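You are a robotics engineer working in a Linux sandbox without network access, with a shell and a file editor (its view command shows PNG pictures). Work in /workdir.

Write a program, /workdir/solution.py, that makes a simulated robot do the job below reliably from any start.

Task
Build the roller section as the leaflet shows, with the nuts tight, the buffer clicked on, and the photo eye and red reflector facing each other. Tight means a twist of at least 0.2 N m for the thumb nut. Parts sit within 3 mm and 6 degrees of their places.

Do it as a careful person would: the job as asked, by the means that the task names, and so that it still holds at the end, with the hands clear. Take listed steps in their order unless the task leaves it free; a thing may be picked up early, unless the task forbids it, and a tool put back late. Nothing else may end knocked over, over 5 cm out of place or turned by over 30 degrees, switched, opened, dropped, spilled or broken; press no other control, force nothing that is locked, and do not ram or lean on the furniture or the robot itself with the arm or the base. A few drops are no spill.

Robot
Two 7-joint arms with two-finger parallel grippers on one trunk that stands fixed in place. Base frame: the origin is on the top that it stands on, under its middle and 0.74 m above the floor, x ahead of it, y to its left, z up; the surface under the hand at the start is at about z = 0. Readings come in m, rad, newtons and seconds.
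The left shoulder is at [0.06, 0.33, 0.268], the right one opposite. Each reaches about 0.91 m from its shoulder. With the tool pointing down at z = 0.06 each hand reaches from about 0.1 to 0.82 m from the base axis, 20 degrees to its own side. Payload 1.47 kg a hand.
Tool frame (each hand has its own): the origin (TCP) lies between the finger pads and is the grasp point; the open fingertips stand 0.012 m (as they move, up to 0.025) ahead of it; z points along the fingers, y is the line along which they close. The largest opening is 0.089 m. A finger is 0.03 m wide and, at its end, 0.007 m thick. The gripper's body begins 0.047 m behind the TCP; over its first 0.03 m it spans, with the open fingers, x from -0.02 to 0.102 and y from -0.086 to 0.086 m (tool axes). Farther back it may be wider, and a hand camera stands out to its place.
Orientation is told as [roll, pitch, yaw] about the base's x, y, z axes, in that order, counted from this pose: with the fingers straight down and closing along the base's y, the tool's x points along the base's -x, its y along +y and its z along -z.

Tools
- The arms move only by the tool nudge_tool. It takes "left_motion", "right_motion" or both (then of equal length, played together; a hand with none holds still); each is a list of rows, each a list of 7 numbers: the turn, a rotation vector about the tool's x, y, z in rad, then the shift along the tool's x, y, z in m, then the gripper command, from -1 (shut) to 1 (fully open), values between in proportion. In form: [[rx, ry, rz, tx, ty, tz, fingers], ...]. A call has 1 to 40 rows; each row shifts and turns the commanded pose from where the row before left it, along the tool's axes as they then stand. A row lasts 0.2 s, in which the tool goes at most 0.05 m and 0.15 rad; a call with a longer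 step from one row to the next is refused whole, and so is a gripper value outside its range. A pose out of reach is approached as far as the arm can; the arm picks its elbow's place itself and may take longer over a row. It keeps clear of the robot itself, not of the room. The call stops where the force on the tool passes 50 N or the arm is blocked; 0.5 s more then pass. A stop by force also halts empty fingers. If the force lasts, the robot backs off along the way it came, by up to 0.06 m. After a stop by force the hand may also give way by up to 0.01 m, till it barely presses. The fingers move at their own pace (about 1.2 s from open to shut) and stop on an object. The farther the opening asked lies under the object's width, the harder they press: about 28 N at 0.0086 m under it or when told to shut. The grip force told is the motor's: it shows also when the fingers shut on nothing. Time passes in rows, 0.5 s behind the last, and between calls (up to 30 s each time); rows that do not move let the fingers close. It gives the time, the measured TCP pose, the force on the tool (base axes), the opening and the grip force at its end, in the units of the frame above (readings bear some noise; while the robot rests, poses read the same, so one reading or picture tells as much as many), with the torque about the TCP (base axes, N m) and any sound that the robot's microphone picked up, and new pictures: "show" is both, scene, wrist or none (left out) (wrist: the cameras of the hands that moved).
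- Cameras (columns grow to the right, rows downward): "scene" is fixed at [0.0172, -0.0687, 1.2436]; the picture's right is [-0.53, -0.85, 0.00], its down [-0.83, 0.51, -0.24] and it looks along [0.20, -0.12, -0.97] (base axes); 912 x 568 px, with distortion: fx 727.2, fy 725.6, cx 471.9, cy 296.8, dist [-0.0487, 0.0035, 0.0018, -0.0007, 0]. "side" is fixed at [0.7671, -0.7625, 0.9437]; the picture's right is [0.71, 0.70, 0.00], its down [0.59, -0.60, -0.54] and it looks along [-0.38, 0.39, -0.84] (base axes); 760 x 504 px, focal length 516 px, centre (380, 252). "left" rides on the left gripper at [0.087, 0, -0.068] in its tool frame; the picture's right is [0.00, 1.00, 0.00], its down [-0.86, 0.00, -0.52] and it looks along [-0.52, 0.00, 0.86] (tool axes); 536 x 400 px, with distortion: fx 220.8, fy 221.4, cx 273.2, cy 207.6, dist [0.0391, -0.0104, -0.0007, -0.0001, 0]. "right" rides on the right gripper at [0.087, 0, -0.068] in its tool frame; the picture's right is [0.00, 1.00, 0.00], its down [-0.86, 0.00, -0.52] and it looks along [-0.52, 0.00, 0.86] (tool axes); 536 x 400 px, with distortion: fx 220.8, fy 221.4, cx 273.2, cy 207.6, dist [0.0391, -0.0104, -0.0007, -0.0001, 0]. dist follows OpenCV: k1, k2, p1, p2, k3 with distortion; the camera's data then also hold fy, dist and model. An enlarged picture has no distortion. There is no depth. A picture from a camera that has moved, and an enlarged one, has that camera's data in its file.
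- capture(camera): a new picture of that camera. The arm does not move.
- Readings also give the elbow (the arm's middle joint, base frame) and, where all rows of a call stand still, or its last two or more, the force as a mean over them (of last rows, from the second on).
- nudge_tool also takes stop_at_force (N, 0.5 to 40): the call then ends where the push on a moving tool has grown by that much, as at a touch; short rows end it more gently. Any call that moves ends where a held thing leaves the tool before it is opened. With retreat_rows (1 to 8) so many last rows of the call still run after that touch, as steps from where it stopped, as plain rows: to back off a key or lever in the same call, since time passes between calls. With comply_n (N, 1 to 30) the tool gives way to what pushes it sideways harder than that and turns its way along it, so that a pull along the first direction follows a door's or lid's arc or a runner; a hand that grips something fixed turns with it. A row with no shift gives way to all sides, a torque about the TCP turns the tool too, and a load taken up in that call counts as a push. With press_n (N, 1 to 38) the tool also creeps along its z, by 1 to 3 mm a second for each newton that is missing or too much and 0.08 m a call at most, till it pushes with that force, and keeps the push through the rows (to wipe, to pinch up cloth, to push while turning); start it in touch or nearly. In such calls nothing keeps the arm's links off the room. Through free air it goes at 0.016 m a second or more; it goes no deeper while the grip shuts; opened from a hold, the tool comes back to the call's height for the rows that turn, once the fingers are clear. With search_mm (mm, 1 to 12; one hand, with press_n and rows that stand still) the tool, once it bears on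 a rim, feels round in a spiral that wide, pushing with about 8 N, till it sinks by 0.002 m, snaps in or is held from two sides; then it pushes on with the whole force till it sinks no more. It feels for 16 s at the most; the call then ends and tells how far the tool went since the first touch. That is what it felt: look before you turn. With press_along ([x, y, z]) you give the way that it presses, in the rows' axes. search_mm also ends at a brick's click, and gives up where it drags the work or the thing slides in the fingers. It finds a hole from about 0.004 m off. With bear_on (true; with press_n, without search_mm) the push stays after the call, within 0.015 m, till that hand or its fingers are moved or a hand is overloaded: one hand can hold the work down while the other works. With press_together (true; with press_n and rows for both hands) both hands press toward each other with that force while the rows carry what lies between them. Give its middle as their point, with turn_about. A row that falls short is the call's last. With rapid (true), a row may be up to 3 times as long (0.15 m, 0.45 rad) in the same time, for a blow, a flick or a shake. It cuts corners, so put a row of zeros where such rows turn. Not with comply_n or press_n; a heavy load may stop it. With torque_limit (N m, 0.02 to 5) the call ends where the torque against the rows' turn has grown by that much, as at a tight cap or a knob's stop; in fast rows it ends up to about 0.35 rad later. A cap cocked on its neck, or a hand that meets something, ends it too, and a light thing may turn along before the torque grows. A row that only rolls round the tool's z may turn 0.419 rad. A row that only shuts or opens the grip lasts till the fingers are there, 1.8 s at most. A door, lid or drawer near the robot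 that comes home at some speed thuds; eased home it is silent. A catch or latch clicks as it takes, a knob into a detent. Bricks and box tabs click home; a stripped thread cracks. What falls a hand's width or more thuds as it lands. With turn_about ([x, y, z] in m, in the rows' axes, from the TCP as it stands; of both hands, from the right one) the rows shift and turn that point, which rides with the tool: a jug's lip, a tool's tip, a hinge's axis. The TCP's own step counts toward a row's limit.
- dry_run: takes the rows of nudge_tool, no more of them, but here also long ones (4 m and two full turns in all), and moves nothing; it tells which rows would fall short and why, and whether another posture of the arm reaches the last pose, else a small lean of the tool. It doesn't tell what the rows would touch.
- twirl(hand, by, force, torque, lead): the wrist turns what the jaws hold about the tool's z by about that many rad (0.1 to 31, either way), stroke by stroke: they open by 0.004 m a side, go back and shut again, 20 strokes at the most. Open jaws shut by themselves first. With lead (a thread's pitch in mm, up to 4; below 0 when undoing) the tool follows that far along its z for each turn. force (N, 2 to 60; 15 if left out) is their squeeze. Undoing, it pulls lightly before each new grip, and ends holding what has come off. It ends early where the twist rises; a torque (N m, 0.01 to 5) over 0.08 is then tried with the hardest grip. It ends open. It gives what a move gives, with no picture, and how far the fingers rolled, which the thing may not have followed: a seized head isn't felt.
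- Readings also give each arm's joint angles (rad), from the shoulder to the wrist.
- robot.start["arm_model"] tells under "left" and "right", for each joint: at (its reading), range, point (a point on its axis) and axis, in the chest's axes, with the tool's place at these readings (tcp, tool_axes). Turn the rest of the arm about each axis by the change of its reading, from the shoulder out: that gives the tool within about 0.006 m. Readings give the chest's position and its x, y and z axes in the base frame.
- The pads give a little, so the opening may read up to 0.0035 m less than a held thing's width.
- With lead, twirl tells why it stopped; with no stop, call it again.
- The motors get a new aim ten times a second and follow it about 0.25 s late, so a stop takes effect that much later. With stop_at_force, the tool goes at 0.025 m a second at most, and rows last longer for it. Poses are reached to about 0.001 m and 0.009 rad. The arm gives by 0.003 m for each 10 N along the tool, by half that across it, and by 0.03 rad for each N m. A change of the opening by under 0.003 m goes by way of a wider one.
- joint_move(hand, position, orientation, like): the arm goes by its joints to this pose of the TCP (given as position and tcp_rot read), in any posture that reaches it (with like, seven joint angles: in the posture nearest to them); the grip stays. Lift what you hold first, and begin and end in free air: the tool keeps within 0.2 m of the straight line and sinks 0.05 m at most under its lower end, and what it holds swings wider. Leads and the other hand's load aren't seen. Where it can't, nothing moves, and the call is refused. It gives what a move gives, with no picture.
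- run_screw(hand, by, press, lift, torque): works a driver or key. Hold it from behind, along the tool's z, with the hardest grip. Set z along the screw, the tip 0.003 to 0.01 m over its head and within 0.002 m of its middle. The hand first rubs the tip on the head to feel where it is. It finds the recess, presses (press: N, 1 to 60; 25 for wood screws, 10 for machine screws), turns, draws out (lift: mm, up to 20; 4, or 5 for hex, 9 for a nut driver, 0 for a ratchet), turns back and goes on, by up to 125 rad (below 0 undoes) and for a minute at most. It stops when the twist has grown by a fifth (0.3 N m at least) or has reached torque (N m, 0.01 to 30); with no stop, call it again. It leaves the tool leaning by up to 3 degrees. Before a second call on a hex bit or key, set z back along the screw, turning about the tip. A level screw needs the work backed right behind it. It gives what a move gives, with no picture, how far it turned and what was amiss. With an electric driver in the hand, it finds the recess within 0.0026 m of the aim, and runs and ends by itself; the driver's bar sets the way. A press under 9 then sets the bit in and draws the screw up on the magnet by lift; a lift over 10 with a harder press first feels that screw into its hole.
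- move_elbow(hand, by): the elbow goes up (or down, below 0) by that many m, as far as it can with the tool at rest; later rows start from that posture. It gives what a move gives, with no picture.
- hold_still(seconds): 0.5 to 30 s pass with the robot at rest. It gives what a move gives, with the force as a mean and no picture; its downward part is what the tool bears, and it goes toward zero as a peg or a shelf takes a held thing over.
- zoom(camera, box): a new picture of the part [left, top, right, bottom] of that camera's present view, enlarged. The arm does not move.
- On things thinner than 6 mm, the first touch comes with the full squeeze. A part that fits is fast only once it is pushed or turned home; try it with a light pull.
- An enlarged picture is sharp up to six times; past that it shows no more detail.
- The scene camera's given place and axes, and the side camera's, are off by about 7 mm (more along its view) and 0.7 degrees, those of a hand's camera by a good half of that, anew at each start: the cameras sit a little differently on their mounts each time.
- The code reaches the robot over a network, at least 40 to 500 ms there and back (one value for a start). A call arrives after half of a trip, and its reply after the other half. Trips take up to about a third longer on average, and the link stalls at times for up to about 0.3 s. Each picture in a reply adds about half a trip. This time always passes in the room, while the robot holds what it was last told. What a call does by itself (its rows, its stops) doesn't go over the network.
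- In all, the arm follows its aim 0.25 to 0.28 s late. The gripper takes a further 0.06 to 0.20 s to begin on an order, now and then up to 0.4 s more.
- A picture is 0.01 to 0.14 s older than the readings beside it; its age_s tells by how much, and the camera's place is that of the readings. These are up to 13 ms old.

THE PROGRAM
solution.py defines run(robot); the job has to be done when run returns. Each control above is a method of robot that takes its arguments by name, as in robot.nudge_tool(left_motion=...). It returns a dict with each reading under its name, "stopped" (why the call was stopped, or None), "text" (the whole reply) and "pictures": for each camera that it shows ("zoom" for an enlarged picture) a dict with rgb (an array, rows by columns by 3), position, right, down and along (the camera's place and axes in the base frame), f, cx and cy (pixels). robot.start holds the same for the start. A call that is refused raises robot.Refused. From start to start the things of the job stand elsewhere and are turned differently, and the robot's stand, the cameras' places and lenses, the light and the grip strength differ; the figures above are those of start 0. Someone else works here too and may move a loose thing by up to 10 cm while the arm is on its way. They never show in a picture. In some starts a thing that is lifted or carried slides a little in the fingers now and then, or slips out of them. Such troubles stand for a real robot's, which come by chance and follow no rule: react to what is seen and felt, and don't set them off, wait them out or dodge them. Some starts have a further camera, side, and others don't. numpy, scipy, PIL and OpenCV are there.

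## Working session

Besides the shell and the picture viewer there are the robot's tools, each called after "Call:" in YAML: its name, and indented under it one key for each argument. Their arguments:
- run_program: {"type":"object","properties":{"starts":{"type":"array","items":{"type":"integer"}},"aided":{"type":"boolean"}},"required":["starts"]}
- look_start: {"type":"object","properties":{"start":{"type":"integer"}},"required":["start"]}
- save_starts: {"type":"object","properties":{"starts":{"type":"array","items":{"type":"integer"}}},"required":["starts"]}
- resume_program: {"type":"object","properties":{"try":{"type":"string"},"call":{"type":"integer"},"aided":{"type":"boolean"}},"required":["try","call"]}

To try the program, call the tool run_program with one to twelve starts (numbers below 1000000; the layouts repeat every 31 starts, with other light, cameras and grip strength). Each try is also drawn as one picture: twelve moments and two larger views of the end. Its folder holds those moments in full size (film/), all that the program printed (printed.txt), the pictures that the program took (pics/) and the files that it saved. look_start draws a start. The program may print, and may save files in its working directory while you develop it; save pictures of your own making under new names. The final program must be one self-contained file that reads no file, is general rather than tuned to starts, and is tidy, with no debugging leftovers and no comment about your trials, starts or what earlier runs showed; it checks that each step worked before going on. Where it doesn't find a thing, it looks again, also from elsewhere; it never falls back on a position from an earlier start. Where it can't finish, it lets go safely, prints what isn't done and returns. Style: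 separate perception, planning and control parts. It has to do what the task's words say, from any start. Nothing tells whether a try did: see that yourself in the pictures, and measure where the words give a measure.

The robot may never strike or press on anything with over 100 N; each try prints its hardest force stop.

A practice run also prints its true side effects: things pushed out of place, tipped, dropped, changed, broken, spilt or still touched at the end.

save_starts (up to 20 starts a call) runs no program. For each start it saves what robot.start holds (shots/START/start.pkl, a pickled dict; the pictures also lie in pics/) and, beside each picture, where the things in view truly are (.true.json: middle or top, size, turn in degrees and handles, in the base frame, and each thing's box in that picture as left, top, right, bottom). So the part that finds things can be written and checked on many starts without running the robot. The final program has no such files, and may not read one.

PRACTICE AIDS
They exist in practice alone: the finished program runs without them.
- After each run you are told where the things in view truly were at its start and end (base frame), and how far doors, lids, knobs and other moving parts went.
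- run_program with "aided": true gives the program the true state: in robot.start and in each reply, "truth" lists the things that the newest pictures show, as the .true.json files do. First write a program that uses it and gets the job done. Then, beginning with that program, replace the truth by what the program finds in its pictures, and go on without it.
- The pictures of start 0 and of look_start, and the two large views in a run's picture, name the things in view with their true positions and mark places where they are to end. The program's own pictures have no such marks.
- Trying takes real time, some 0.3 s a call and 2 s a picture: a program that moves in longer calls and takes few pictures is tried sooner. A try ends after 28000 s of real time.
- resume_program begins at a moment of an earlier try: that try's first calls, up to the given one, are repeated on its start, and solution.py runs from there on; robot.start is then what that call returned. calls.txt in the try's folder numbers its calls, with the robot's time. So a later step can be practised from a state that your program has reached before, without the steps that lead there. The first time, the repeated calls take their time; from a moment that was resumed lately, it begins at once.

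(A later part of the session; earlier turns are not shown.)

```bash
cd /workdir && cat src/60_build.py src/dev_tail.py mk tr dev_edit.py dev_plan.py dev_load.py
```

```text
# ======================================================================================================================
# Control: the job
# ======================================================================================================================

SURVEY = ((0.5, 55), (0.5, 5), (0.5, -45), (0.27, -65), (0.27, 0), (0.27, 70))
PARKED = 0.5, 85
ATTEMPTS = 10
NUT_TORQUE, NUT_PITCH = 0.3, 1.0


class Impossible(Exception):
    """The job can't be finished."""


@dataclass(eq=False)
class Load:
    """A part in the fingers. seen is its pose in the tool's axes as the camera last showed it."""
    kind: Kind
    hold: np.ndarray
    width: float
    seen: np.ndarray


class Builder:
    def __init__(self, robot):
        self.link = Link(robot)
        self.arms = {hand: Arm(self.link, hand) for hand in HANDS}
        self.arm, self.scene, self.load = None, None, None

    # Getting about

    def use(self, hand):
        """Makes this the working hand, with the other one out of its way."""
        if self.arm is not self.arms[hand]:
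            self.arm = self.arms[other(hand)]
            self.swing(*PARKED)
            self.arm = self.arms[hand]

    def swing(self, reach, bearing):
        """Goes high over the table to this reach and this bearing (degrees outward) from the shoulder."""
        self.travel(from_polar(self.arm.hand, [reach, OUTWARD[self.arm.hand] * np.radians(bearing), SURVEY_HEIGHT, 0, 0, 0]))

    def way(self, start, end, opening, load=None, absent=None):
        room = Room(self.scene.without(absent) if self.scene else [])
        return route(room, self.arm.hand, start, to_polar(self.arm.hand, end), opening, load)

    def travel(self, end, opening=None):
        arm = self.arm
        poses = self.way(arm.polar, end, max(arm.opening, opening or 0.0), self.load)
        if poses is None:
            raise Trouble(f"there is no clear way for the {arm.hand} arm")
        if opening:
            arm.set_opening(opening, wait=False)
        arm.move(*poses)

    def view_of(self, position, height=SURVEY_HEIGHT, roll=0.0):
        """A view from as nearly above this position as the working arm gets."""
        polar = to_polar(self.arm.hand, shift(*position[:2], height) @ FINGERS_DOWN)
        polar[0], polar[3] = np.clip(polar[0], 0.27, 0.58 if height > 0.3 else 0.62), roll
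        self.travel(from_polar(self.arm.hand, polar))
        return self.arm.look()

    # Looking

    def survey(self):
        """Views of the whole table from both hands."""
        views = []
        for hand in HANDS if self.arm is not self.arms["right"] else HANDS[::-1]:
            self.use(hand)
            for reach, bearing in SURVEY:
                self.swing(reach, bearing)
                views.append(self.arm.look())
        return views

    def plate_views(self, plate):
        """Views of the plate from opposite sides with each hand."""
        views = []
        for hand in (self.arm.hand, other(self.arm.hand)):
            self.use(hand)
            for roll in (1.5, 0.0, -1.5):
                views.append(self.view_of(plate.pose[:3, 3], 0.29 if roll else 0.2, roll))
        return views

    def get_bearings(self):
        views = self.survey()
        for arm in self.arms.values():
            balance(arm.camera, [view for view in views if view.camera is arm.camera])
        plate = find_plate(views)
        if plate is None:
            views += self.survey()
            plate = find_plate(views)
        if plate is None:
            raise Impossible("the bed plate was not found")
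        calibrate([plate], views, loose=True)
        self.scene = Scene(plate, views)
        views += self.plate_views(plate)
        calibrate([plate], views, loose=True)
        self.scene.take_stock(views)
        calibrate([plate] + [thing for thing in self.scene.loose if thing.score > 0.6 and thing.kind in (RAIL, BAR, STOP)], views)

    def look_round(self):
        """Checks the loose things under the hand, and looks for any that have gone from where they were."""
        view = self.arm.look()
        for thing in self.scene.refresh(view):
            print(f"{thing.kind.name}: no longer where it was")
            self.seek(thing.kind, thing.pose[:3, 3], [view])
        return view

    def seek(self, kind, position, views=()):
        """Looks for a lacking part round a position, from one side after another."""
        views = list(views)
        for roll in (0.0, 1.6, -1.6):
            views.append(self.view_of(position, roll=roll))
            self.scene.add_parts(views, [kind], self.scene.table.around(position, 0.2 + kind.shape.radius), fallen=True)
            if self.scene.lacking(kind) <= 0:
                return

    def complete_stock(self, kind):
        if self.scene.lacking(kind) > 0:
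            self.scene.add_parts(self.survey(), [kind], fallen=True)
        if not any(thing.kind is kind for thing in self.scene.loose):
            raise Trouble(f"no {kind.name} was found")

    def check_load(self):
        """Makes sure that the part is still held, and notes how it has slid."""
        arm, load = self.arm, self.load
        if arm.opening < load.width - 6 * MM:
            raise Trouble(f"the {load.kind.name} has left the fingers")
        guess = arm.pose @ load.seen
        found = find_in_hand(load.kind, guess, arm.look(moved(guess, load.kind.shape.corners)))
        distance, angle = gap(guess, found.pose)
        if found.score > 0.25 and (distance > 1.2 * MM or angle * load.kind.shape.radius > 1.5 * MM):
            seen = inverse(arm.pose) @ found.pose
            change = seen @ inverse(load.seen)
            load.hold = load.hold @ inverse(shift(change[0, 3], 0.0, change[2, 3]) @ turn(y=rotation_vector(change)[1]))
            load.seen = seen
        return Thing(load.kind, arm.pose @ inverse(load.hold))

    # Handling parts

    def choose(self, step):
        """The best transfer that the robot confirms to be in reach."""
        for transfer in itertools.islice(Planner(self.scene, step, self.arm.hand).transfers(), 40):
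            self.use(transfer.pick.hand)
            pick, put = transfer.pick, transfer.put
            going = self.way(self.arm.polar, pick.hover, pick.opening)
            carrying = self.way(to_polar(pick.hand, pick.hover), put.hover, transfer.grasp.width, transfer.grasp, transfer.thing)
            if going and carrying and self.arm.reaches([*thinned(going), pick.tool, pick.hover, *thinned(carrying), put.tool]):
                return transfer
        raise Trouble(f"no way was found to bring the {step.kind.name} to its place")

    def pick(self, transfer):
        """Takes the part. Tells False if it has been moved, so that a new plan is needed."""
        arm, thing, grasp = self.arm, transfer.thing, transfer.grasp
        self.travel(transfer.pick.hover, transfer.pick.opening)
        planned = thing.pose
        self.look_round()
        distance, angle = gap(planned, thing.pose)
        if thing not in self.scene.loose or distance > 4 * MM or (angle > 0.1 and thing.kind is not NUT):
            return False
        if thing.kind is NUT:
            thing.pose = pose_of(thing.pose[:3, 3], planned[:3, :3])
        if gap(arm.pose, transfer.pick.hover)[0] > 0.02:
            self.travel(transfer.pick.hover)
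        tool = thing.pose @ grasp.hold
        arm.settle(shift(z=0.06) @ tool, tolerance=1.2 * MM)
        if arm.lower(tool[2, 3], 6) > 4 * MM:
            raise Trouble(f"the fingers met something above the {thing.kind.name}")
        arm.set_opening(0.0)
        if not -5 * MM < arm.opening - grasp.width < 2.5 * MM:
            arm.set_opening(transfer.pick.opening)
            raise Trouble(f"the fingers did not close on the {thing.kind.name}")
        error = inverse(tool) @ arm.pose
        hold = grasp.hold @ shift(error[0, 3], 0.0, error[2, 3]) @ turn(y=rotation_vector(error)[1])
        guess = arm.pose @ inverse(hold)
        found = find_in_hand(thing.kind, guess, arm.look(moved(guess, thing.kind.shape.corners)))
        self.scene.loose.remove(thing)
        self.load = Load(thing.kind, hold, grasp.width, inverse(arm.pose) @ found.pose)
        arm.move(shift(z=0.06) @ tool, transfer.pick.hover)
        return True

    def let_go(self, put):
        self.arm.set_opening(put.opening)
        self.load = None
        self.rise(put.hover)

    def rise(self, hover):
        arm = self.arm
        arm.move(pose_of((*arm.pose[:2, 3], min(hover[2, 3], arm.pose[2, 3] + 0.09)), arm.aim[:3, :3]), hover)

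    def set_down(self, put, target):
        arm, kind = self.arm, self.load.kind
        self.travel(put.hover)
        self.check_load()
        tool = target @ self.load.hold
        arm.settle(shift(z=0.05) @ tool, tolerance=2 * MM)
        if arm.lower(tool[2, 3] - 3 * MM, 4) > 15 * MM:
            raise Trouble(f"the {kind.name} met something on its way down")
        self.scene.loose.append(Thing(kind, standing(kind, target)))
        self.let_go(put)
        self.look_round()

    def build_in(self, step, put, target):
        arm, scene = self.arm, self.scene
        place = inverse(scene.plate.pose) @ target
        self.travel(put.hover)
        for _ in range(4):
            held = self.check_load()
            if not scene.refresh_plate(arm.look(), [held]):
                print("the plate was not recognised")
            if self.seat(step, scene.plate.pose @ place @ self.load.hold):
                break
            self.rise(put.hover)
        else:
            raise Trouble(f"the {step.kind.name} does not go into its place")
        if step.kind is NUT:
            self.tighten(scene.plate.pose @ place @ self.load.hold)
        self.let_go(put)
        self.verify(step)

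    def seat(self, step, goal):
        """Brings the held part down into its place. Tells whether it went all the way; a nut only finds its thread."""
        arm = self.arm
        arm.settle(shift(z=step.entry + 6 * MM) @ goal)
        wanted = goal[2, 3] + (10.2 * MM if step.kind is NUT else 2 * MM)
        for _ in range(3):
            arm.lower(goal[2, 3] - 2 * MM, 8)
            if step.kind is BUFFER:
                arm.press(28, rows=8)
            if arm.pose[2, 3] < wanted and step.kind is not NUT:
                return True
            arm.press(8, search_mm=3 if step.kind is NUT else 4)
            if arm.pose[2, 3] < wanted:
                return True
        return False

    def tighten(self, goal):
        for _ in range(14):
            stopped = self.arm.twirl(NUT_TORQUE, NUT_PITCH)
            if stopped and "torque" in stopped:
                return
        raise Trouble("the thumb nut did not get tight")

    def verify(self, step):
        scene, view = self.scene, self.arm.look()
        place = scene.plate.pose @ step.place
        freedom = np.array([4 * MM, 4 * MM, 4 * MM, 0.02, 0.02, 0.1])
        found = judged(step.kind, *fit(step.kind.shape, place, [view], scene.things, freedom), scene.things)
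        print("  verify", round(found.score, 2), np.round((inverse(scene.plate.pose) @ (found.pose - place))[:3, 3] / MM, 1))
        scene.built.append(step)

    def recover(self):
        """Frees the hand after trouble."""
        arm = self.arm
        if self.load and arm.opening < self.load.width - 6 * MM:
            kind, self.load = self.load.kind, None
            arm.lift(max(0.0, TRAVEL_HEIGHT - arm.pose[2, 3]))
            self.seek(kind, arm.pose[:3, 3])
        elif self.load:
            raise Impossible("recovery with a load is not written")
        else:
            arm.lift(max(0.0, TRAVEL_HEIGHT - arm.pose[2, 3]))

    def carry_out(self, step):
        for _ in range(ATTEMPTS):
            try:
                self.complete_stock(step.kind)
                transfer = self.choose(step)
                if not self.pick(transfer):
                    continue
                if transfer.final:
                    self.build_in(step, transfer.put, transfer.target)
                    print(f"{step.name}: done")
                    return
                self.set_down(transfer.put, transfer.target)
            except Trouble as trouble:
                print(f"{step.name}: {trouble}")
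                self.recover()
        raise Impossible(f"{step.name} could not be built in")

    def build(self):
        self.get_bearings()
        for step in STEPS:
            self.carry_out(step)
        self.swing(*PARKED)


def thinned(poses):
    return poses[::-max(3, len(poses) // 12 + 1)][::-1]


def run(robot):
    builder = Builder(robot)
    try:
        builder.build()
    except (Impossible, Trouble) as reason:
        print("Not finished:", reason)


# ---- development recorder
import pickle, time, traceback
DEV = dict(MODE)


class Recorder:
    def __init__(self, robot):
        self._robot, self.start, self.Refused = robot, robot.start, robot.Refused
        self.log = [("start", {}, self._slim(robot.start))]
        self.t = 0.0

    @staticmethod
    def _slim(reply):
        return {k: ({c: {a: b for a, b in p.items() if a != "rgb"} for c, p in v.items()} if k == "pictures" else v) for k, v in reply.items()}

    def __getattr__(self, name):
        def call(**kw):
            reply = getattr(self._robot, name)(**kw)
            self.log.append((name, kw, self._slim(reply)))
            self.t = reply.get("t", self.t)
            if len(self.log) % 25 == 0:
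                self.save()
            return reply
        return call

    def save(self):
        pickle.dump(self.log, open("log.pkl", "wb"))


_run, _print = run, print


def run(robot):
    global print, STEPS
    rec = Recorder(robot)
    notes = open("notes.txt", "w", buffering=1)

    def print(*a):
        text = " ".join(map(str, a))
        notes.write(f"[{len(rec.log) - 1} t={rec.t:.0f} cpu={time.process_time():.0f}] {text}\n")
        if not text.startswith(" ") and not text.endswith(": done"):
            _print(f"[{len(rec.log) - 1}]", text[:200])
    if "steps" in DEV:
        STEPS = [STEPS[i] for i in DEV["steps"]]
    if DEV.get("quick"):
        def tighten(self, goal):
            self.arm.twirl(NUT_TORQUE, NUT_PITCH)
        Builder.tighten = tighten
    init = Builder.__init__

    def keep(self, r):
        init(self, r); rec.builder = self
    Builder.__init__ = keep
    bearings = Builder.get_bearings

    def noted(self):
        bearings(self)
        pickle.dump(([(t.kind.name, t.pose, t.score) for t in self.scene.things], self.scene.table.low, self.scene.table.high,
                     {h: (a.camera.mount, a.camera.skew, a.camera.table_colour) for h, a in self.arms.items()}), open("scene.pkl", "wb"))
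        print("stock lacking:", [k.name for k in (*PARTS, RACK) if self.scene.lacking(k) > 0], "weak:", [(t.kind.name, round(t.score, 2)) for t in self.scene.things if t.score < 0.5])
    Builder.get_bearings = noted
    try:
        _run(rec)
    except Exception:
        _print(traceback.format_exc()[-900:])
    print("end; built", len(rec.builder.scene.built) if rec.builder.scene else None, "t", round(rec.t), "cpu", round(time.process_time()))
    rec.save()
#!/bin/sh
# ./mk            final build;  ./mk "dict(...)"  development build
cd /workdir; cat src/[0-9]*.py > solution.py
if [ -n "$1" ]; then sed "s/dict(MODE)/$1/" src/dev_tail.py >> solution.py; fi
python3 -c "import ast;ast.parse(open('solution.py').read())" && wc -l solution.py
#!/bin/sh
cd /workdir; python3 dev_trace.py "$@"
def sub(path,a,b,n=1):
    s=open(path).read(); assert a in s,(path,a); open(path,'w').write(s.replace(a,b) if n==0 else s.replace(a,b,n))
def cut(path,start,end,new):
    s=open(path).read(); a=s.index(start); b=len(s) if end is None else s.index(end,a); open(path,'w').write(s[:a]+new+s[b:])
exec(open('dev_load.py').read())
def simulate(run,verbose=False):
    sc,_=load_scene(run); hand='right'; out=[]; t0=time.time()
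    polar={h:np.array([0.5,OUTWARD[h]*np.radians(85),SURVEY_HEIGHT,0,0,0]) for h in HANDS}
    for step in STEPS:
        s=''
        if not any(t.kind is step.kind for t in sc.loose): out.append(f'{step.name.split()[1][:4]}:MISSING'); sc.built.append(step); continue
        for _ in range(5):
            t1=time.time(); ok=False
            for k,tr in enumerate(itertools.islice(Planner(sc,step,hand).transfers(),40)):
                h=tr.pick.hand
                going=route(Room(sc.things),h,polar[h],to_polar(h,tr.pick.hover),tr.pick.opening)
                carrying=going and route(Room(sc.without(tr.thing)),h,to_polar(h,tr.pick.hover),to_polar(h,tr.put.hover),tr.grasp.width,tr.grasp)
                if carrying: ok=True; break
            if not ok: s+='NONE'; sc.built.append(step); break
            hand=h; polar[h]=to_polar(h,tr.put.hover); sc.loose.remove(tr.thing)
            lean=np.degrees(np.arccos(min(1,-tr.pick.tool[2,2])))
            s+=f'{h[0]}{tr.cost:.1f}'+(f'#{k}' if k else '')+(f'/{lean:.0f}deg' if lean>1 else '')
            if verbose: print(step.name,h,'cost %.1f+%.1f+%.1f'%(tr.grasp.cost,tr.pick.cost,tr.put.cost),'at',tr.thing.pose[:2,3],'open',round(tr.pick.opening*1e3),round(tr.put.opening*1e3),'to',tr.target[:2,3],tr.final,'rows',len(going),len(carrying),'%.1fs'%(time.time()-t1))
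            if tr.final: sc.built.append(step); break
            s+='>'; sc.loose.append(Thing(tr.thing.kind,standing(tr.thing.kind,tr.target)))
        out.append(f'{step.kind.name.split()[-1][:3]}:{s}')
    print(run,' '.join(out),'%.0fs'%(time.time()-t0))
if __name__=='__main__':
    for run in sys.argv[1:]: simulate(run,len(sys.argv)==2)
import glob,pickle,time,sys
for f in sorted(glob.glob('/workdir/src/[0-9]*.py')): exec(compile(open(f).read(),f,'exec'))
exec(open('/workdir/dev_gt.py').read())
from dev_util import sheet
import dev_truth
np.set_printoptions(precision=2,suppress=True,linewidth=200)
def tool_of(r,h): return pose_of(r[h+'_position'],Rotation.from_euler('xyz',r[h+'_tcp_rot']).as_matrix())@FINGERS_DOWN
def load_views(run):
    cams={h:Camera() for h in HANDS}; V=[]
    for h,r,p,t in pickle.load(open(f'/workdir/runs/{run}/log.pkl','rb')):
        V.append(View(p,cams[h],tool_of(r,h),r[h+'_opening'])); V[-1].hand=h; V[-1].tag=t
    return cams,V
def drawn(v,things,k=1):
    im=cv2.resize(v.rgb,None,fx=k,fy=k,interpolation=cv2.INTER_CUBIC)
    for t in things:
        o=Outline(v,t.kind.shape,t.pose,[b for b in things if b is not t],most=600)
        if len(o.points):
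            for p in o.project(t.pose)[0]: cv2.circle(im,tuple(np.round((p+0.5)*k-0.5).astype(int)),1 if k>1 else 0,(255,0,255),-1)
    return im

def symmetries(k): return [f@s for f in ([np.eye(4),FLIP] if k.flips else [np.eye(4)]) for s in spins(k.spin)]
def err(t,G):
    c=[(gap(t.pose@s,g)[0]+0.01*gap(t.pose@s,g)[1],gap(t.pose@s,g)) for k,g in G if k is t.kind for s in symmetries(t.kind)]
    return '' if not c else '%.1f/%.0f'%(min(c)[1][0]*1000,np.degrees(min(c)[1][1]))
from PIL import Image
import os,json
def load_log(run):
    run=glob.glob(f'/workdir/runs/{run}')[0]
    log=pickle.load(open(run+'/log.pkl','rb')); pics=sorted(glob.glob(run+'/pics/*_zoom.png'),key=lambda f:int(os.path.basename(f).split('_')[0])); k=0
    for e in log:
        if e[0]=='zoom': e[2]['pictures']['zoom']['file']=pics[k]; k+=1
    return log
def picture(e):
    p=dict(e[2]['pictures']['zoom']); p['rgb']=np.array(Image.open(p['file']).convert('RGB')); return p
def views_of(run,first=0,last=10**9,calibrated=False):
    log=load_log(run); cams={h:Camera() for h in HANDS}; V=[]
    if calibrated:
        for h,c in load_scene(run)[1].items(): cams[h]=c
    for i,e in enumerate(log):
        if 'left_position' in e[2]: r=e[2]
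        if e[0]=='zoom' and first<=i<=last:
            h=e[1]['camera']; v=View(picture(e),cams[h],tool_of(r,h),r[h+'_opening']); v.hand=h; v.n=i; v.truth=e[2].get('truth'); V.append(v)
    return cams,V
KINDS={k.name:k for k in (*PARTS,RACK,PLATE,LEAFLET)}
def load_scene(run):
    T,lo,hi,C=pickle.load(open(glob.glob(f'/workdir/runs/{run}')[0]+'/scene.pkl','rb'))
    T=[Thing(KINDS[n],p,s) for n,p,s in T]
    sc=Scene.__new__(Scene); sc.plate=T[0]; sc.built=[]; sc.table=Map(lo,hi); sc.leaflet=next((t for t in T if t.kind is LEAFLET),None)
    sc.loose=[t for t in T if t.kind not in(PLATE,LEAFLET)]
    return sc,{h:Camera(*c) for h,c in C.items()}
class Diverged(BaseException): pass
class Replay:
    """Plays a log back to the program."""
    class Refused(Exception): pass
    def __init__(s,run,until=10**9):
        s.log=load_log(run); s.i=0; s.until=until; s.start=dict(s.log[0][2])
        for p in s.start['pictures'].values(): p['rgb']=np.zeros((400,536,3),np.uint8)
    def __getattr__(s,name):
        def call(**kw):
            s.i+=1
            if s.i>=min(len(s.log),s.until) or s.log[s.i][0]!=name: raise Diverged(s.i,name)
            e=s.log[s.i]
            return dict(e[2],pictures={'zoom':picture(e)}) if name=='zoom' else e[2]
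        return call
```

```bash
cd /workdir && cat src/30_camera.py src/34_scene.py
```

```text
# ======================================================================================================================
# Perception: pictures, and how well a shape in a pose explains them
# ======================================================================================================================

BEIGE = np.array([1.03, 1.0, 0.81])
LIKELY, SURE = 0.35, 0.55


def band(values, low, high, soft):
    return np.clip(np.minimum(values - low, high - values) / soft + 0.5, 0.0, 1.0)


TINTS = {
    "plain": lambda hue, sat, val: band(sat, -1, 0.155, 0.04),
    "steel": lambda hue, sat, val: np.maximum(band(sat, -1, 0.17, 0.04), band(val, 0, 0.55, 0.2) * band(sat, -1, 0.45, 0.1)),
    "shiny": lambda hue, sat, val: band(sat, -1, 0.19, 0.04) * band(val, 0.5, 9, 0.2),
    "grey": lambda hue, sat, val: band(sat, -1, 0.175, 0.04) * band(val, 0.22, 0.9, 0.12),
    "white": lambda hue, sat, val: band(sat, -1, 0.16, 0.04) * band(val, 0.6, 9, 0.2),
    "black": lambda hue, sat, val: band(val, -1, 0.55, 0.12) * band(sat, -1, 0.5, 0.1),
    "red": lambda hue, sat, val: band((hue + 60) % 360, 40, 75, 5) * band(sat, 0.4, 2, 0.15),
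    "orange": lambda hue, sat, val: band(hue, 15, 35, 5) * band(sat, 0.48, 2, 0.12),
    "wood": lambda hue, sat, val: band(hue, 24, 43, 5) * band(sat, 0.3, 0.6, 0.06),
    "gold": lambda hue, sat, val: band(hue, 36, 72, 5) * band(sat + 0.25 * np.clip(val - 1, 0, 1), 0.48, 2, 0.1),
    "yellow": lambda hue, sat, val: band(hue, 46, 68, 5) * band(sat, 0.42, 2, 0.1),
    "blue": lambda hue, sat, val: band(hue, 190, 245, 15) * band(sat, 0.22, 2, 0.1),
    "table": lambda hue, sat, val: band(hue, 42, 60, 5) * band(sat, 0.165, 0.29, 0.03),
}


@dataclass(eq=False)
class Camera:
    """A hand's camera: where it sits on the tool, how its picture is shifted, and how it renders the table's colour."""
    mount: np.ndarray = field(default_factory=CAMERA_MOUNT.copy)
    skew: np.ndarray = field(default_factory=lambda: np.zeros(2))
    table_colour: np.ndarray = field(default_factory=BEIGE.copy)


@dataclass(eq=False)
class Thing:
    kind: Kind
    pose: np.ndarray
    score: float = 1.0


class View:
    """An enlarged picture from a hand's camera, with the tool's pose and opening at that moment."""

    def __init__(self, picture, camera, tool, opening):
        self.rgb, self.camera, self.tool = picture["rgb"], camera, tool
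        self.focal, self.centre = picture["f"], np.array([picture["cx"], picture["cy"]]) - 0.5
        self.fingers = finger_shape(2 * round(opening / MM / 2))
        self.size = np.array(self.rgb.shape[1::-1])
        self._tints, self._grain = {}, (None, None)

    @property
    def pose(self):
        return self.tool @ self.camera.mount

    @property
    def eye(self):
        return self.pose[:3, 3]

    def project(self, points):
        local = moved(inverse(self.pose), points)
        return (local[..., :2] / np.maximum(local[..., 2:], 1e-3) + self.camera.skew) * self.focal + self.centre

    def frames(self, pixels, border=3):
        return ((pixels > border) & (pixels < self.size - 1 - border)).all(axis=-1)

    def pixel_size(self, point):
        return max(moved(inverse(self.pose), point)[2], 0.05) / self.focal

    def sees(self, points, blockers=()):
        """Which points are in the picture and not behind the fingers, the robot's stand or the given things."""
        seen = self.frames(self.project(points))
        for shape, pose in [(self.fingers, self.tool), (STAND, np.eye(4))] + [(t.kind.shape, t.pose) for t in blockers]:
            if seen.any():
                back = inverse(pose)
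                seen[seen] = ~shape.hides(moved(back, points[seen]), moved(back, self.eye), 0.0)
        return seen

    @cached_property
    def light(self):
        return cv2.GaussianBlur(((np.arange(256, dtype=np.float32) / 255) ** 2.2)[self.rgb], (0, 0), 0.6)

    @cached_property
    def directions(self):
        picture = cv2.GaussianBlur(np.log(self.rgb + np.float32(25)), (0, 0), 0.8)
        dx, dy = (cv2.Sobel(picture, cv2.CV_32F, *order, scale=1 / 8) for order in ((1, 0), (0, 1)))
        steps = np.dstack([(dx * dx - dy * dy).mean(axis=2), 2 * (dx * dy).mean(axis=2)])
        return steps / (np.linalg.norm(steps, axis=2, keepdims=True) + 0.02 ** 2)

    def grain(self, blur):
        """The edges as a field of doubled directions, so that a blurred copy still tells an edge's direction."""
        if self._grain[0] != blur:
            self._grain = blur, cv2.GaussianBlur(self.directions, (0, 0), max(0.8, 0.6 * blur))
        return self._grain[1]

    @cached_property
    def colours(self):
        """Hue in degrees, saturation, and brightness against the table's, with the camera's cast taken out."""
        balanced = cv2.GaussianBlur(self.rgb.astype(np.float32), (0, 0), 1.0) + 1
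        balanced *= (BEIGE / self.camera.table_colour).astype(np.float32)
        hue, saturation, value = cv2.split(cv2.cvtColor(balanced, cv2.COLOR_RGB2HSV))
        table = value[(np.abs(hue - 50) < 20) & (np.abs(saturation - 0.21) < 0.05)]
        return hue, saturation, value / np.clip(np.percentile(table, 65) if table.size > 5000 else 150, 90, 230)

    def tint(self, name):
        """How much each pixel looks like this colour, from 0 to 1."""
        if name not in self._tints:
            self._tints[name] = TINTS[name](*self.colours).astype(np.float32)
        return self._tints[name]


def sample(image, pixels, border=cv2.BORDER_REPLICATE):
    pixels = np.asarray(pixels, np.float32)
    return cv2.remap(image, pixels.reshape(len(pixels), -1, 2), None, cv2.INTER_LINEAR, borderMode=border).reshape(
        pixels.shape[:-1] + image.shape[2:])


def doubled(normals):
    """Directions in a picture with their angles doubled, so that opposite ones are the same."""
    return np.stack([normals[..., 0] ** 2 - normals[..., 1] ** 2, 2 * normals.prod(axis=-1)], axis=-1)


def balance(camera, views):
    """Takes the most common pale yellowish colour in front of the robot as the table's."""
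    spots = np.array(list(itertools.product(np.arange(0.1, 0.55, 0.01), np.arange(-0.45, 0.45, 0.01), [0.0])))
    colours = np.vstack([sample(cv2.blur(view.rgb, (5, 5)), pixels[view.frames(pixels)]) for view in views
                         for pixels in [view.project(spots)] if view.frames(pixels).any()]) + 1.0
    ratios = np.log(colours / colours[:, 1:2])
    ratios = ratios[(colours[:, 1] > 70) & (np.abs(ratios - np.log(BEIGE)).max(axis=1) < 0.25)]
    mode = np.array([np.median(ratios[:, 0]), 0.0, np.percentile(ratios[:, 2], 30)])
    for width in (0.06, 0.04, 0.03, 0.03):
        mode = np.average(ratios, axis=0, weights=np.exp(-0.5 * ((ratios - mode) ** 2).sum(axis=1) / width ** 2) + 1e-12)
    camera.table_colour = np.exp(mode)


class Outline:
    """The edge points of a shape that one view should show, and where the picture has edges near them."""

    def __init__(self, view, shape, pose, blockers, most):
        self.view = view
        eye = moved(inverse(pose), view.eye)
        sight = eye - shape.edge_points
        first, second = (shape.first * sight).sum(axis=1) > 0, (shape.second * sight).sum(axis=1) > 0
        chosen = np.flatnonzero((first ^ second) | (first & second & shape.sharp))
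        chosen = chosen[::max(1, int(view.frames(view.project(moved(pose, shape.edge_points[chosen]))).sum()) // most)]
        chosen = chosen[~shape.hides(shape.edge_points[chosen], eye, -0.2 * MM)]
        weights = np.where((first ^ second)[chosen], 1.0, 0.5) * shape.edge_weights[chosen]
        seen = view.sees(moved(pose, shape.edge_points[chosen]), blockers)
        self.share = weights[seen].sum() / max(weights.sum(), 1.0)
        self.points, self.tangents = shape.edge_points[chosen[seen]], shape.tangents[chosen[seen]]
        self.weights = weights[seen]

    def project(self, pose):
        pixels = self.view.project(moved(pose, self.points))
        along = unit(self.view.project(moved(pose, self.points + 0.5 * MM * self.tangents)) - pixels)
        return pixels, along[:, ::-1] * (-1, 1)

    def match(self, pose, reach):
        """Looks across each edge, within this distance, for the nearest clear step in the picture."""
        pixels, self.normals = self.project(pose)
        self.pixel = self.view.pixel_size(moved(pose, self.points.mean(axis=0)))
        self.reach = float(np.clip(reach / self.pixel, 2.0, 16.0))
        offsets = np.arange(-np.ceil(self.reach) - 1.5, np.ceil(self.reach) + 1.6, 0.5)
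        line = pixels[:, None] + offsets[:, None] * self.normals[:, None]
        sideways = (self.normals[:, ::-1] * (1, -1))[:, None]
        profile = sum(sample(self.view.light, line + side * sideways) for side in (-1.2, 0, 1.2)) / 3
        step = np.sqrt(((profile[:, 4:] - profile[:, :-4]) ** 2).mean(axis=2))
        contrast = step / ((profile[:, 4:] + profile[:, :-4]).mean(axis=2) / 2 + 0.02)
        offsets = offsets[2:-2]
        peaks = (step[:, 1:-1] >= step[:, :-2]) & (step[:, 1:-1] > step[:, 2:])
        clear = peaks * (contrast ** 2 / (contrast ** 2 + 0.12 ** 2))[:, 1:-1]
        best = (clear * np.exp(-(offsets[1:-1] / self.reach) ** 2)).argmax(axis=1)
        rows = np.arange(len(pixels))
        before, at, after = (step[rows, best + k] for k in range(3))
        found = offsets[best + 1] + np.clip(0.25 * (before - after) / np.minimum(before - 2 * at + after, -1e-9), -0.5, 0.5)
        self.targets = (pixels * self.normals).sum(axis=1) + found
        aligned = (unit(sample(self.view.directions, pixels + found[:, None] * self.normals)) * doubled(self.normals)).sum(axis=1)
        self.clear = clear[rows, best] * np.clip(0.2 + 1.2 * aligned, 0.0, 1.0)

    def equations(self, pose):
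        """The misses in pixels, their weights, and their slopes along shifts of the points in the camera's frame."""
        local = moved(inverse(self.view.pose) @ pose, self.points)
        misses = (self.view.project(moved(pose, self.points)) * self.normals).sum(axis=1) - self.targets
        depth = np.maximum(local[:, 2:], 1e-3)
        slopes = np.column_stack([self.normals, -(self.normals * local[:, :2] / depth).sum(axis=1)]) * self.view.focal / depth
        noise = max(0.5, 0.3 * MM / self.pixel, self.reach / 4)
        weights = self.weights * self.clear / (noise ** 2 + misses ** 2) / max(1.0, len(misses) / 40) ** 0.5
        return misses, weights, slopes, local

    def pose_slopes(self, pose, slopes, axes):
        """The slopes along the thing's shifts and turns about these axes through its origin."""
        slopes = slopes @ self.view.pose[:3, :3].T @ axes
        return np.column_stack([slopes, np.cross(self.points @ pose[:3, :3].T @ axes, slopes)])

    def support(self, pose):
        """The share of the outline that lies on edges of the picture."""
        self.match(pose, 1.2 * MM)
        misses = self.equations(pose)[0]
        near = np.exp(-0.5 * (misses / max(0.9, 0.6 * MM / self.pixel)) ** 2)
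        return float(np.average(self.clear * near, weights=self.weights))


def outlines(shape, pose, views, blockers, most=3, points=260):
    """The outlines in those views that show the most of the shape."""
    corners = moved(pose, shape.face_points[::max(1, len(shape.face_points) // 40)])
    framed = sorted(views, key=lambda view: -view.frames(view.project(corners)).mean())
    found = [Outline(view, shape, pose, blockers, points) for view in framed[:most] if view.frames(view.project(corners)).any()]
    return [outline for outline in found if len(outline.points) >= 10 and outline.share > 0.08]


def nudged(pose, values, axes):
    return pose_of(pose[:3, 3] + axes @ values[:3], turn(*axes @ values[3:])[:3, :3] @ pose[:3, :3])


def resting(distance=10 * MM, angle=0.3):
    """How freely a thing that stands on something level may differ from a guess: three shifts and three turns."""
    return np.array([distance, distance, 1e-6, 1e-6, 1e-6, angle])


def fit(shape, guess, views, blockers=(), freedom=resting(), axes=np.eye(3), reaches=(4, 2.5, 1.5, 1)):
    """The pose near the guess in which the shape's edges best meet the pictures', and its outlines there."""
    values, pose, lines = np.zeros(6), guess, []
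    for index, reach in enumerate(reaches):
        if index % 2 == 0:
            lines = outlines(shape, pose, views, blockers)
        for line in lines:
            line.match(pose, reach * MM)
        for _ in range(2):
            matrix, vector = np.eye(6), -values / freedom
            for line in lines:
                misses, weights, slopes, _ = line.equations(pose)
                slopes = line.pose_slopes(pose, slopes, axes) * freedom
                matrix, vector = matrix + slopes.T @ (slopes * weights[:, None]), vector - slopes.T @ (weights * misses)
            values = values + np.linalg.solve(matrix, vector) * freedom
            pose = nudged(guess, values, axes)
    return pose, lines




class Scene:
    """What is known to stand on the table. Parts that are built in are kept by their places on the plate."""

    def __init__(self, plate, views):
        self.plate, self.built, self.loose = plate, [], []
        self.table = find_table(views)
        self.leaflet = find_leaflet(views, plate, self.table)

    @property
    def assembly(self):
        return [self.plate] + [Thing(step.kind, self.plate.pose @ step.place) for step in self.built]

    @property
    def things(self):
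        return self.assembly + ([self.leaflet] if self.leaflet else []) + self.loose

    def without(self, thing):
        return [each for each in self.things if each is not thing]

    def lacking(self, kind):
        return kind.count - sum(thing.kind is kind for thing in self.things)

    def add_parts(self, views, kinds, area=None, fallen=False):
        """Looks in these views for the parts of these kinds that are not yet known."""
        for kind in kinds:
            if self.lacking(kind) > 0:
                attitudes = (np.eye(4), *(kind.fallen if fallen else ()))
                self.loose += find_parts(kind, views, self.things, self.lacking(kind), area or self.table, attitudes)

    def take_stock(self, views):
        """Finds all loose things. The rollers hide the rack, and the rack tells how high they lie, so they come twice."""
        self.add_parts(views, (RAIL, BAR, *ROLLERS, RACK))
        rollers = [thing for thing in self.loose if thing.kind in ROLLERS]
        for roller in rollers:
            again = grounded(roller.kind, spot_under(roller.pose), np.eye(4), views, self.without(roller), 8 * MM, 0.03)
            roller.pose, roller.score = again.pose, again.score
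        self.loose = [thing for thing in self.loose if thing not in rollers or thing.score > SURE]
        self.add_parts(views, PARTS)

    def refresh(self, view, also=()):
        """Brings the loose things in this view up to date, and returns those that have gone from their places."""
        gone = []
        for thing in list(self.loose):
            others = self.without(thing) + list(also)
            lines = outlines(thing.kind.shape, thing.pose, [view], others)
            if not lines or lines[0].share < 0.6:
                continue
            now = judged(thing.kind, *fit(thing.kind.shape, thing.pose, [view], others, resting(4 * MM, 0.1)), others)
            if now.score < SURE:
                now = surest([now, refined(thing.kind, thing.pose, [view], others, 12 * MM, 0.15)])
            if thing.kind in (EYE, REFLECTOR):
                now = best_of_lookalikes(now, [view], others)
            if now.score > 0.42:
                thing.pose, thing.score = now.pose, now.score
            elif now.score < 0.25 and thing.kind is not RACK:
                self.loose.remove(thing)
                gone.append(thing)
        return gone

    def refresh_plate(self, views, also=(), distance=20 * MM, angle=0.1):
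        """Follows shifts of the plate, by all that is built on it. Tells whether it was recognised."""
        kind, before, others = assembly_kind(tuple(self.built)), self.plate.pose, self.loose + list(also)
        now = judged(kind, *fit(kind.shape, before, views, others, resting(3 * MM, 0.015)), others)
        if now.score < SURE:
            now = surest([now, refined(kind, before, views, others, distance, angle)])
        if now.score > LIKELY:
            self.plate.pose = now.pose
        return now.score > LIKELY


def find_in_hand(kind, guess, view):
    """A gripped part near a guess: it may have slid along the pads and turned between them."""
    axes = view.tool[:3, [2, 0, 1]]
    freedom = np.array([4 * MM, 4 * MM, 1.5 * MM, 0.02, 0.02, 0.1])
    best = judged(kind, *fit(kind.shape, guess, [view], (), freedom, axes, (2.5, 1.5, 1, 1)), ())
    for pose in snap(kind.shape, guess, [view], (), 14 * MM, 0.45, 2, axes):
        slid = judged(kind, *fit(kind.shape, pose, [view], (), freedom, axes, (1.5, 1, 1)), ())
        best = slid if slid.score > 1.1 * best.score else best
    return best
```

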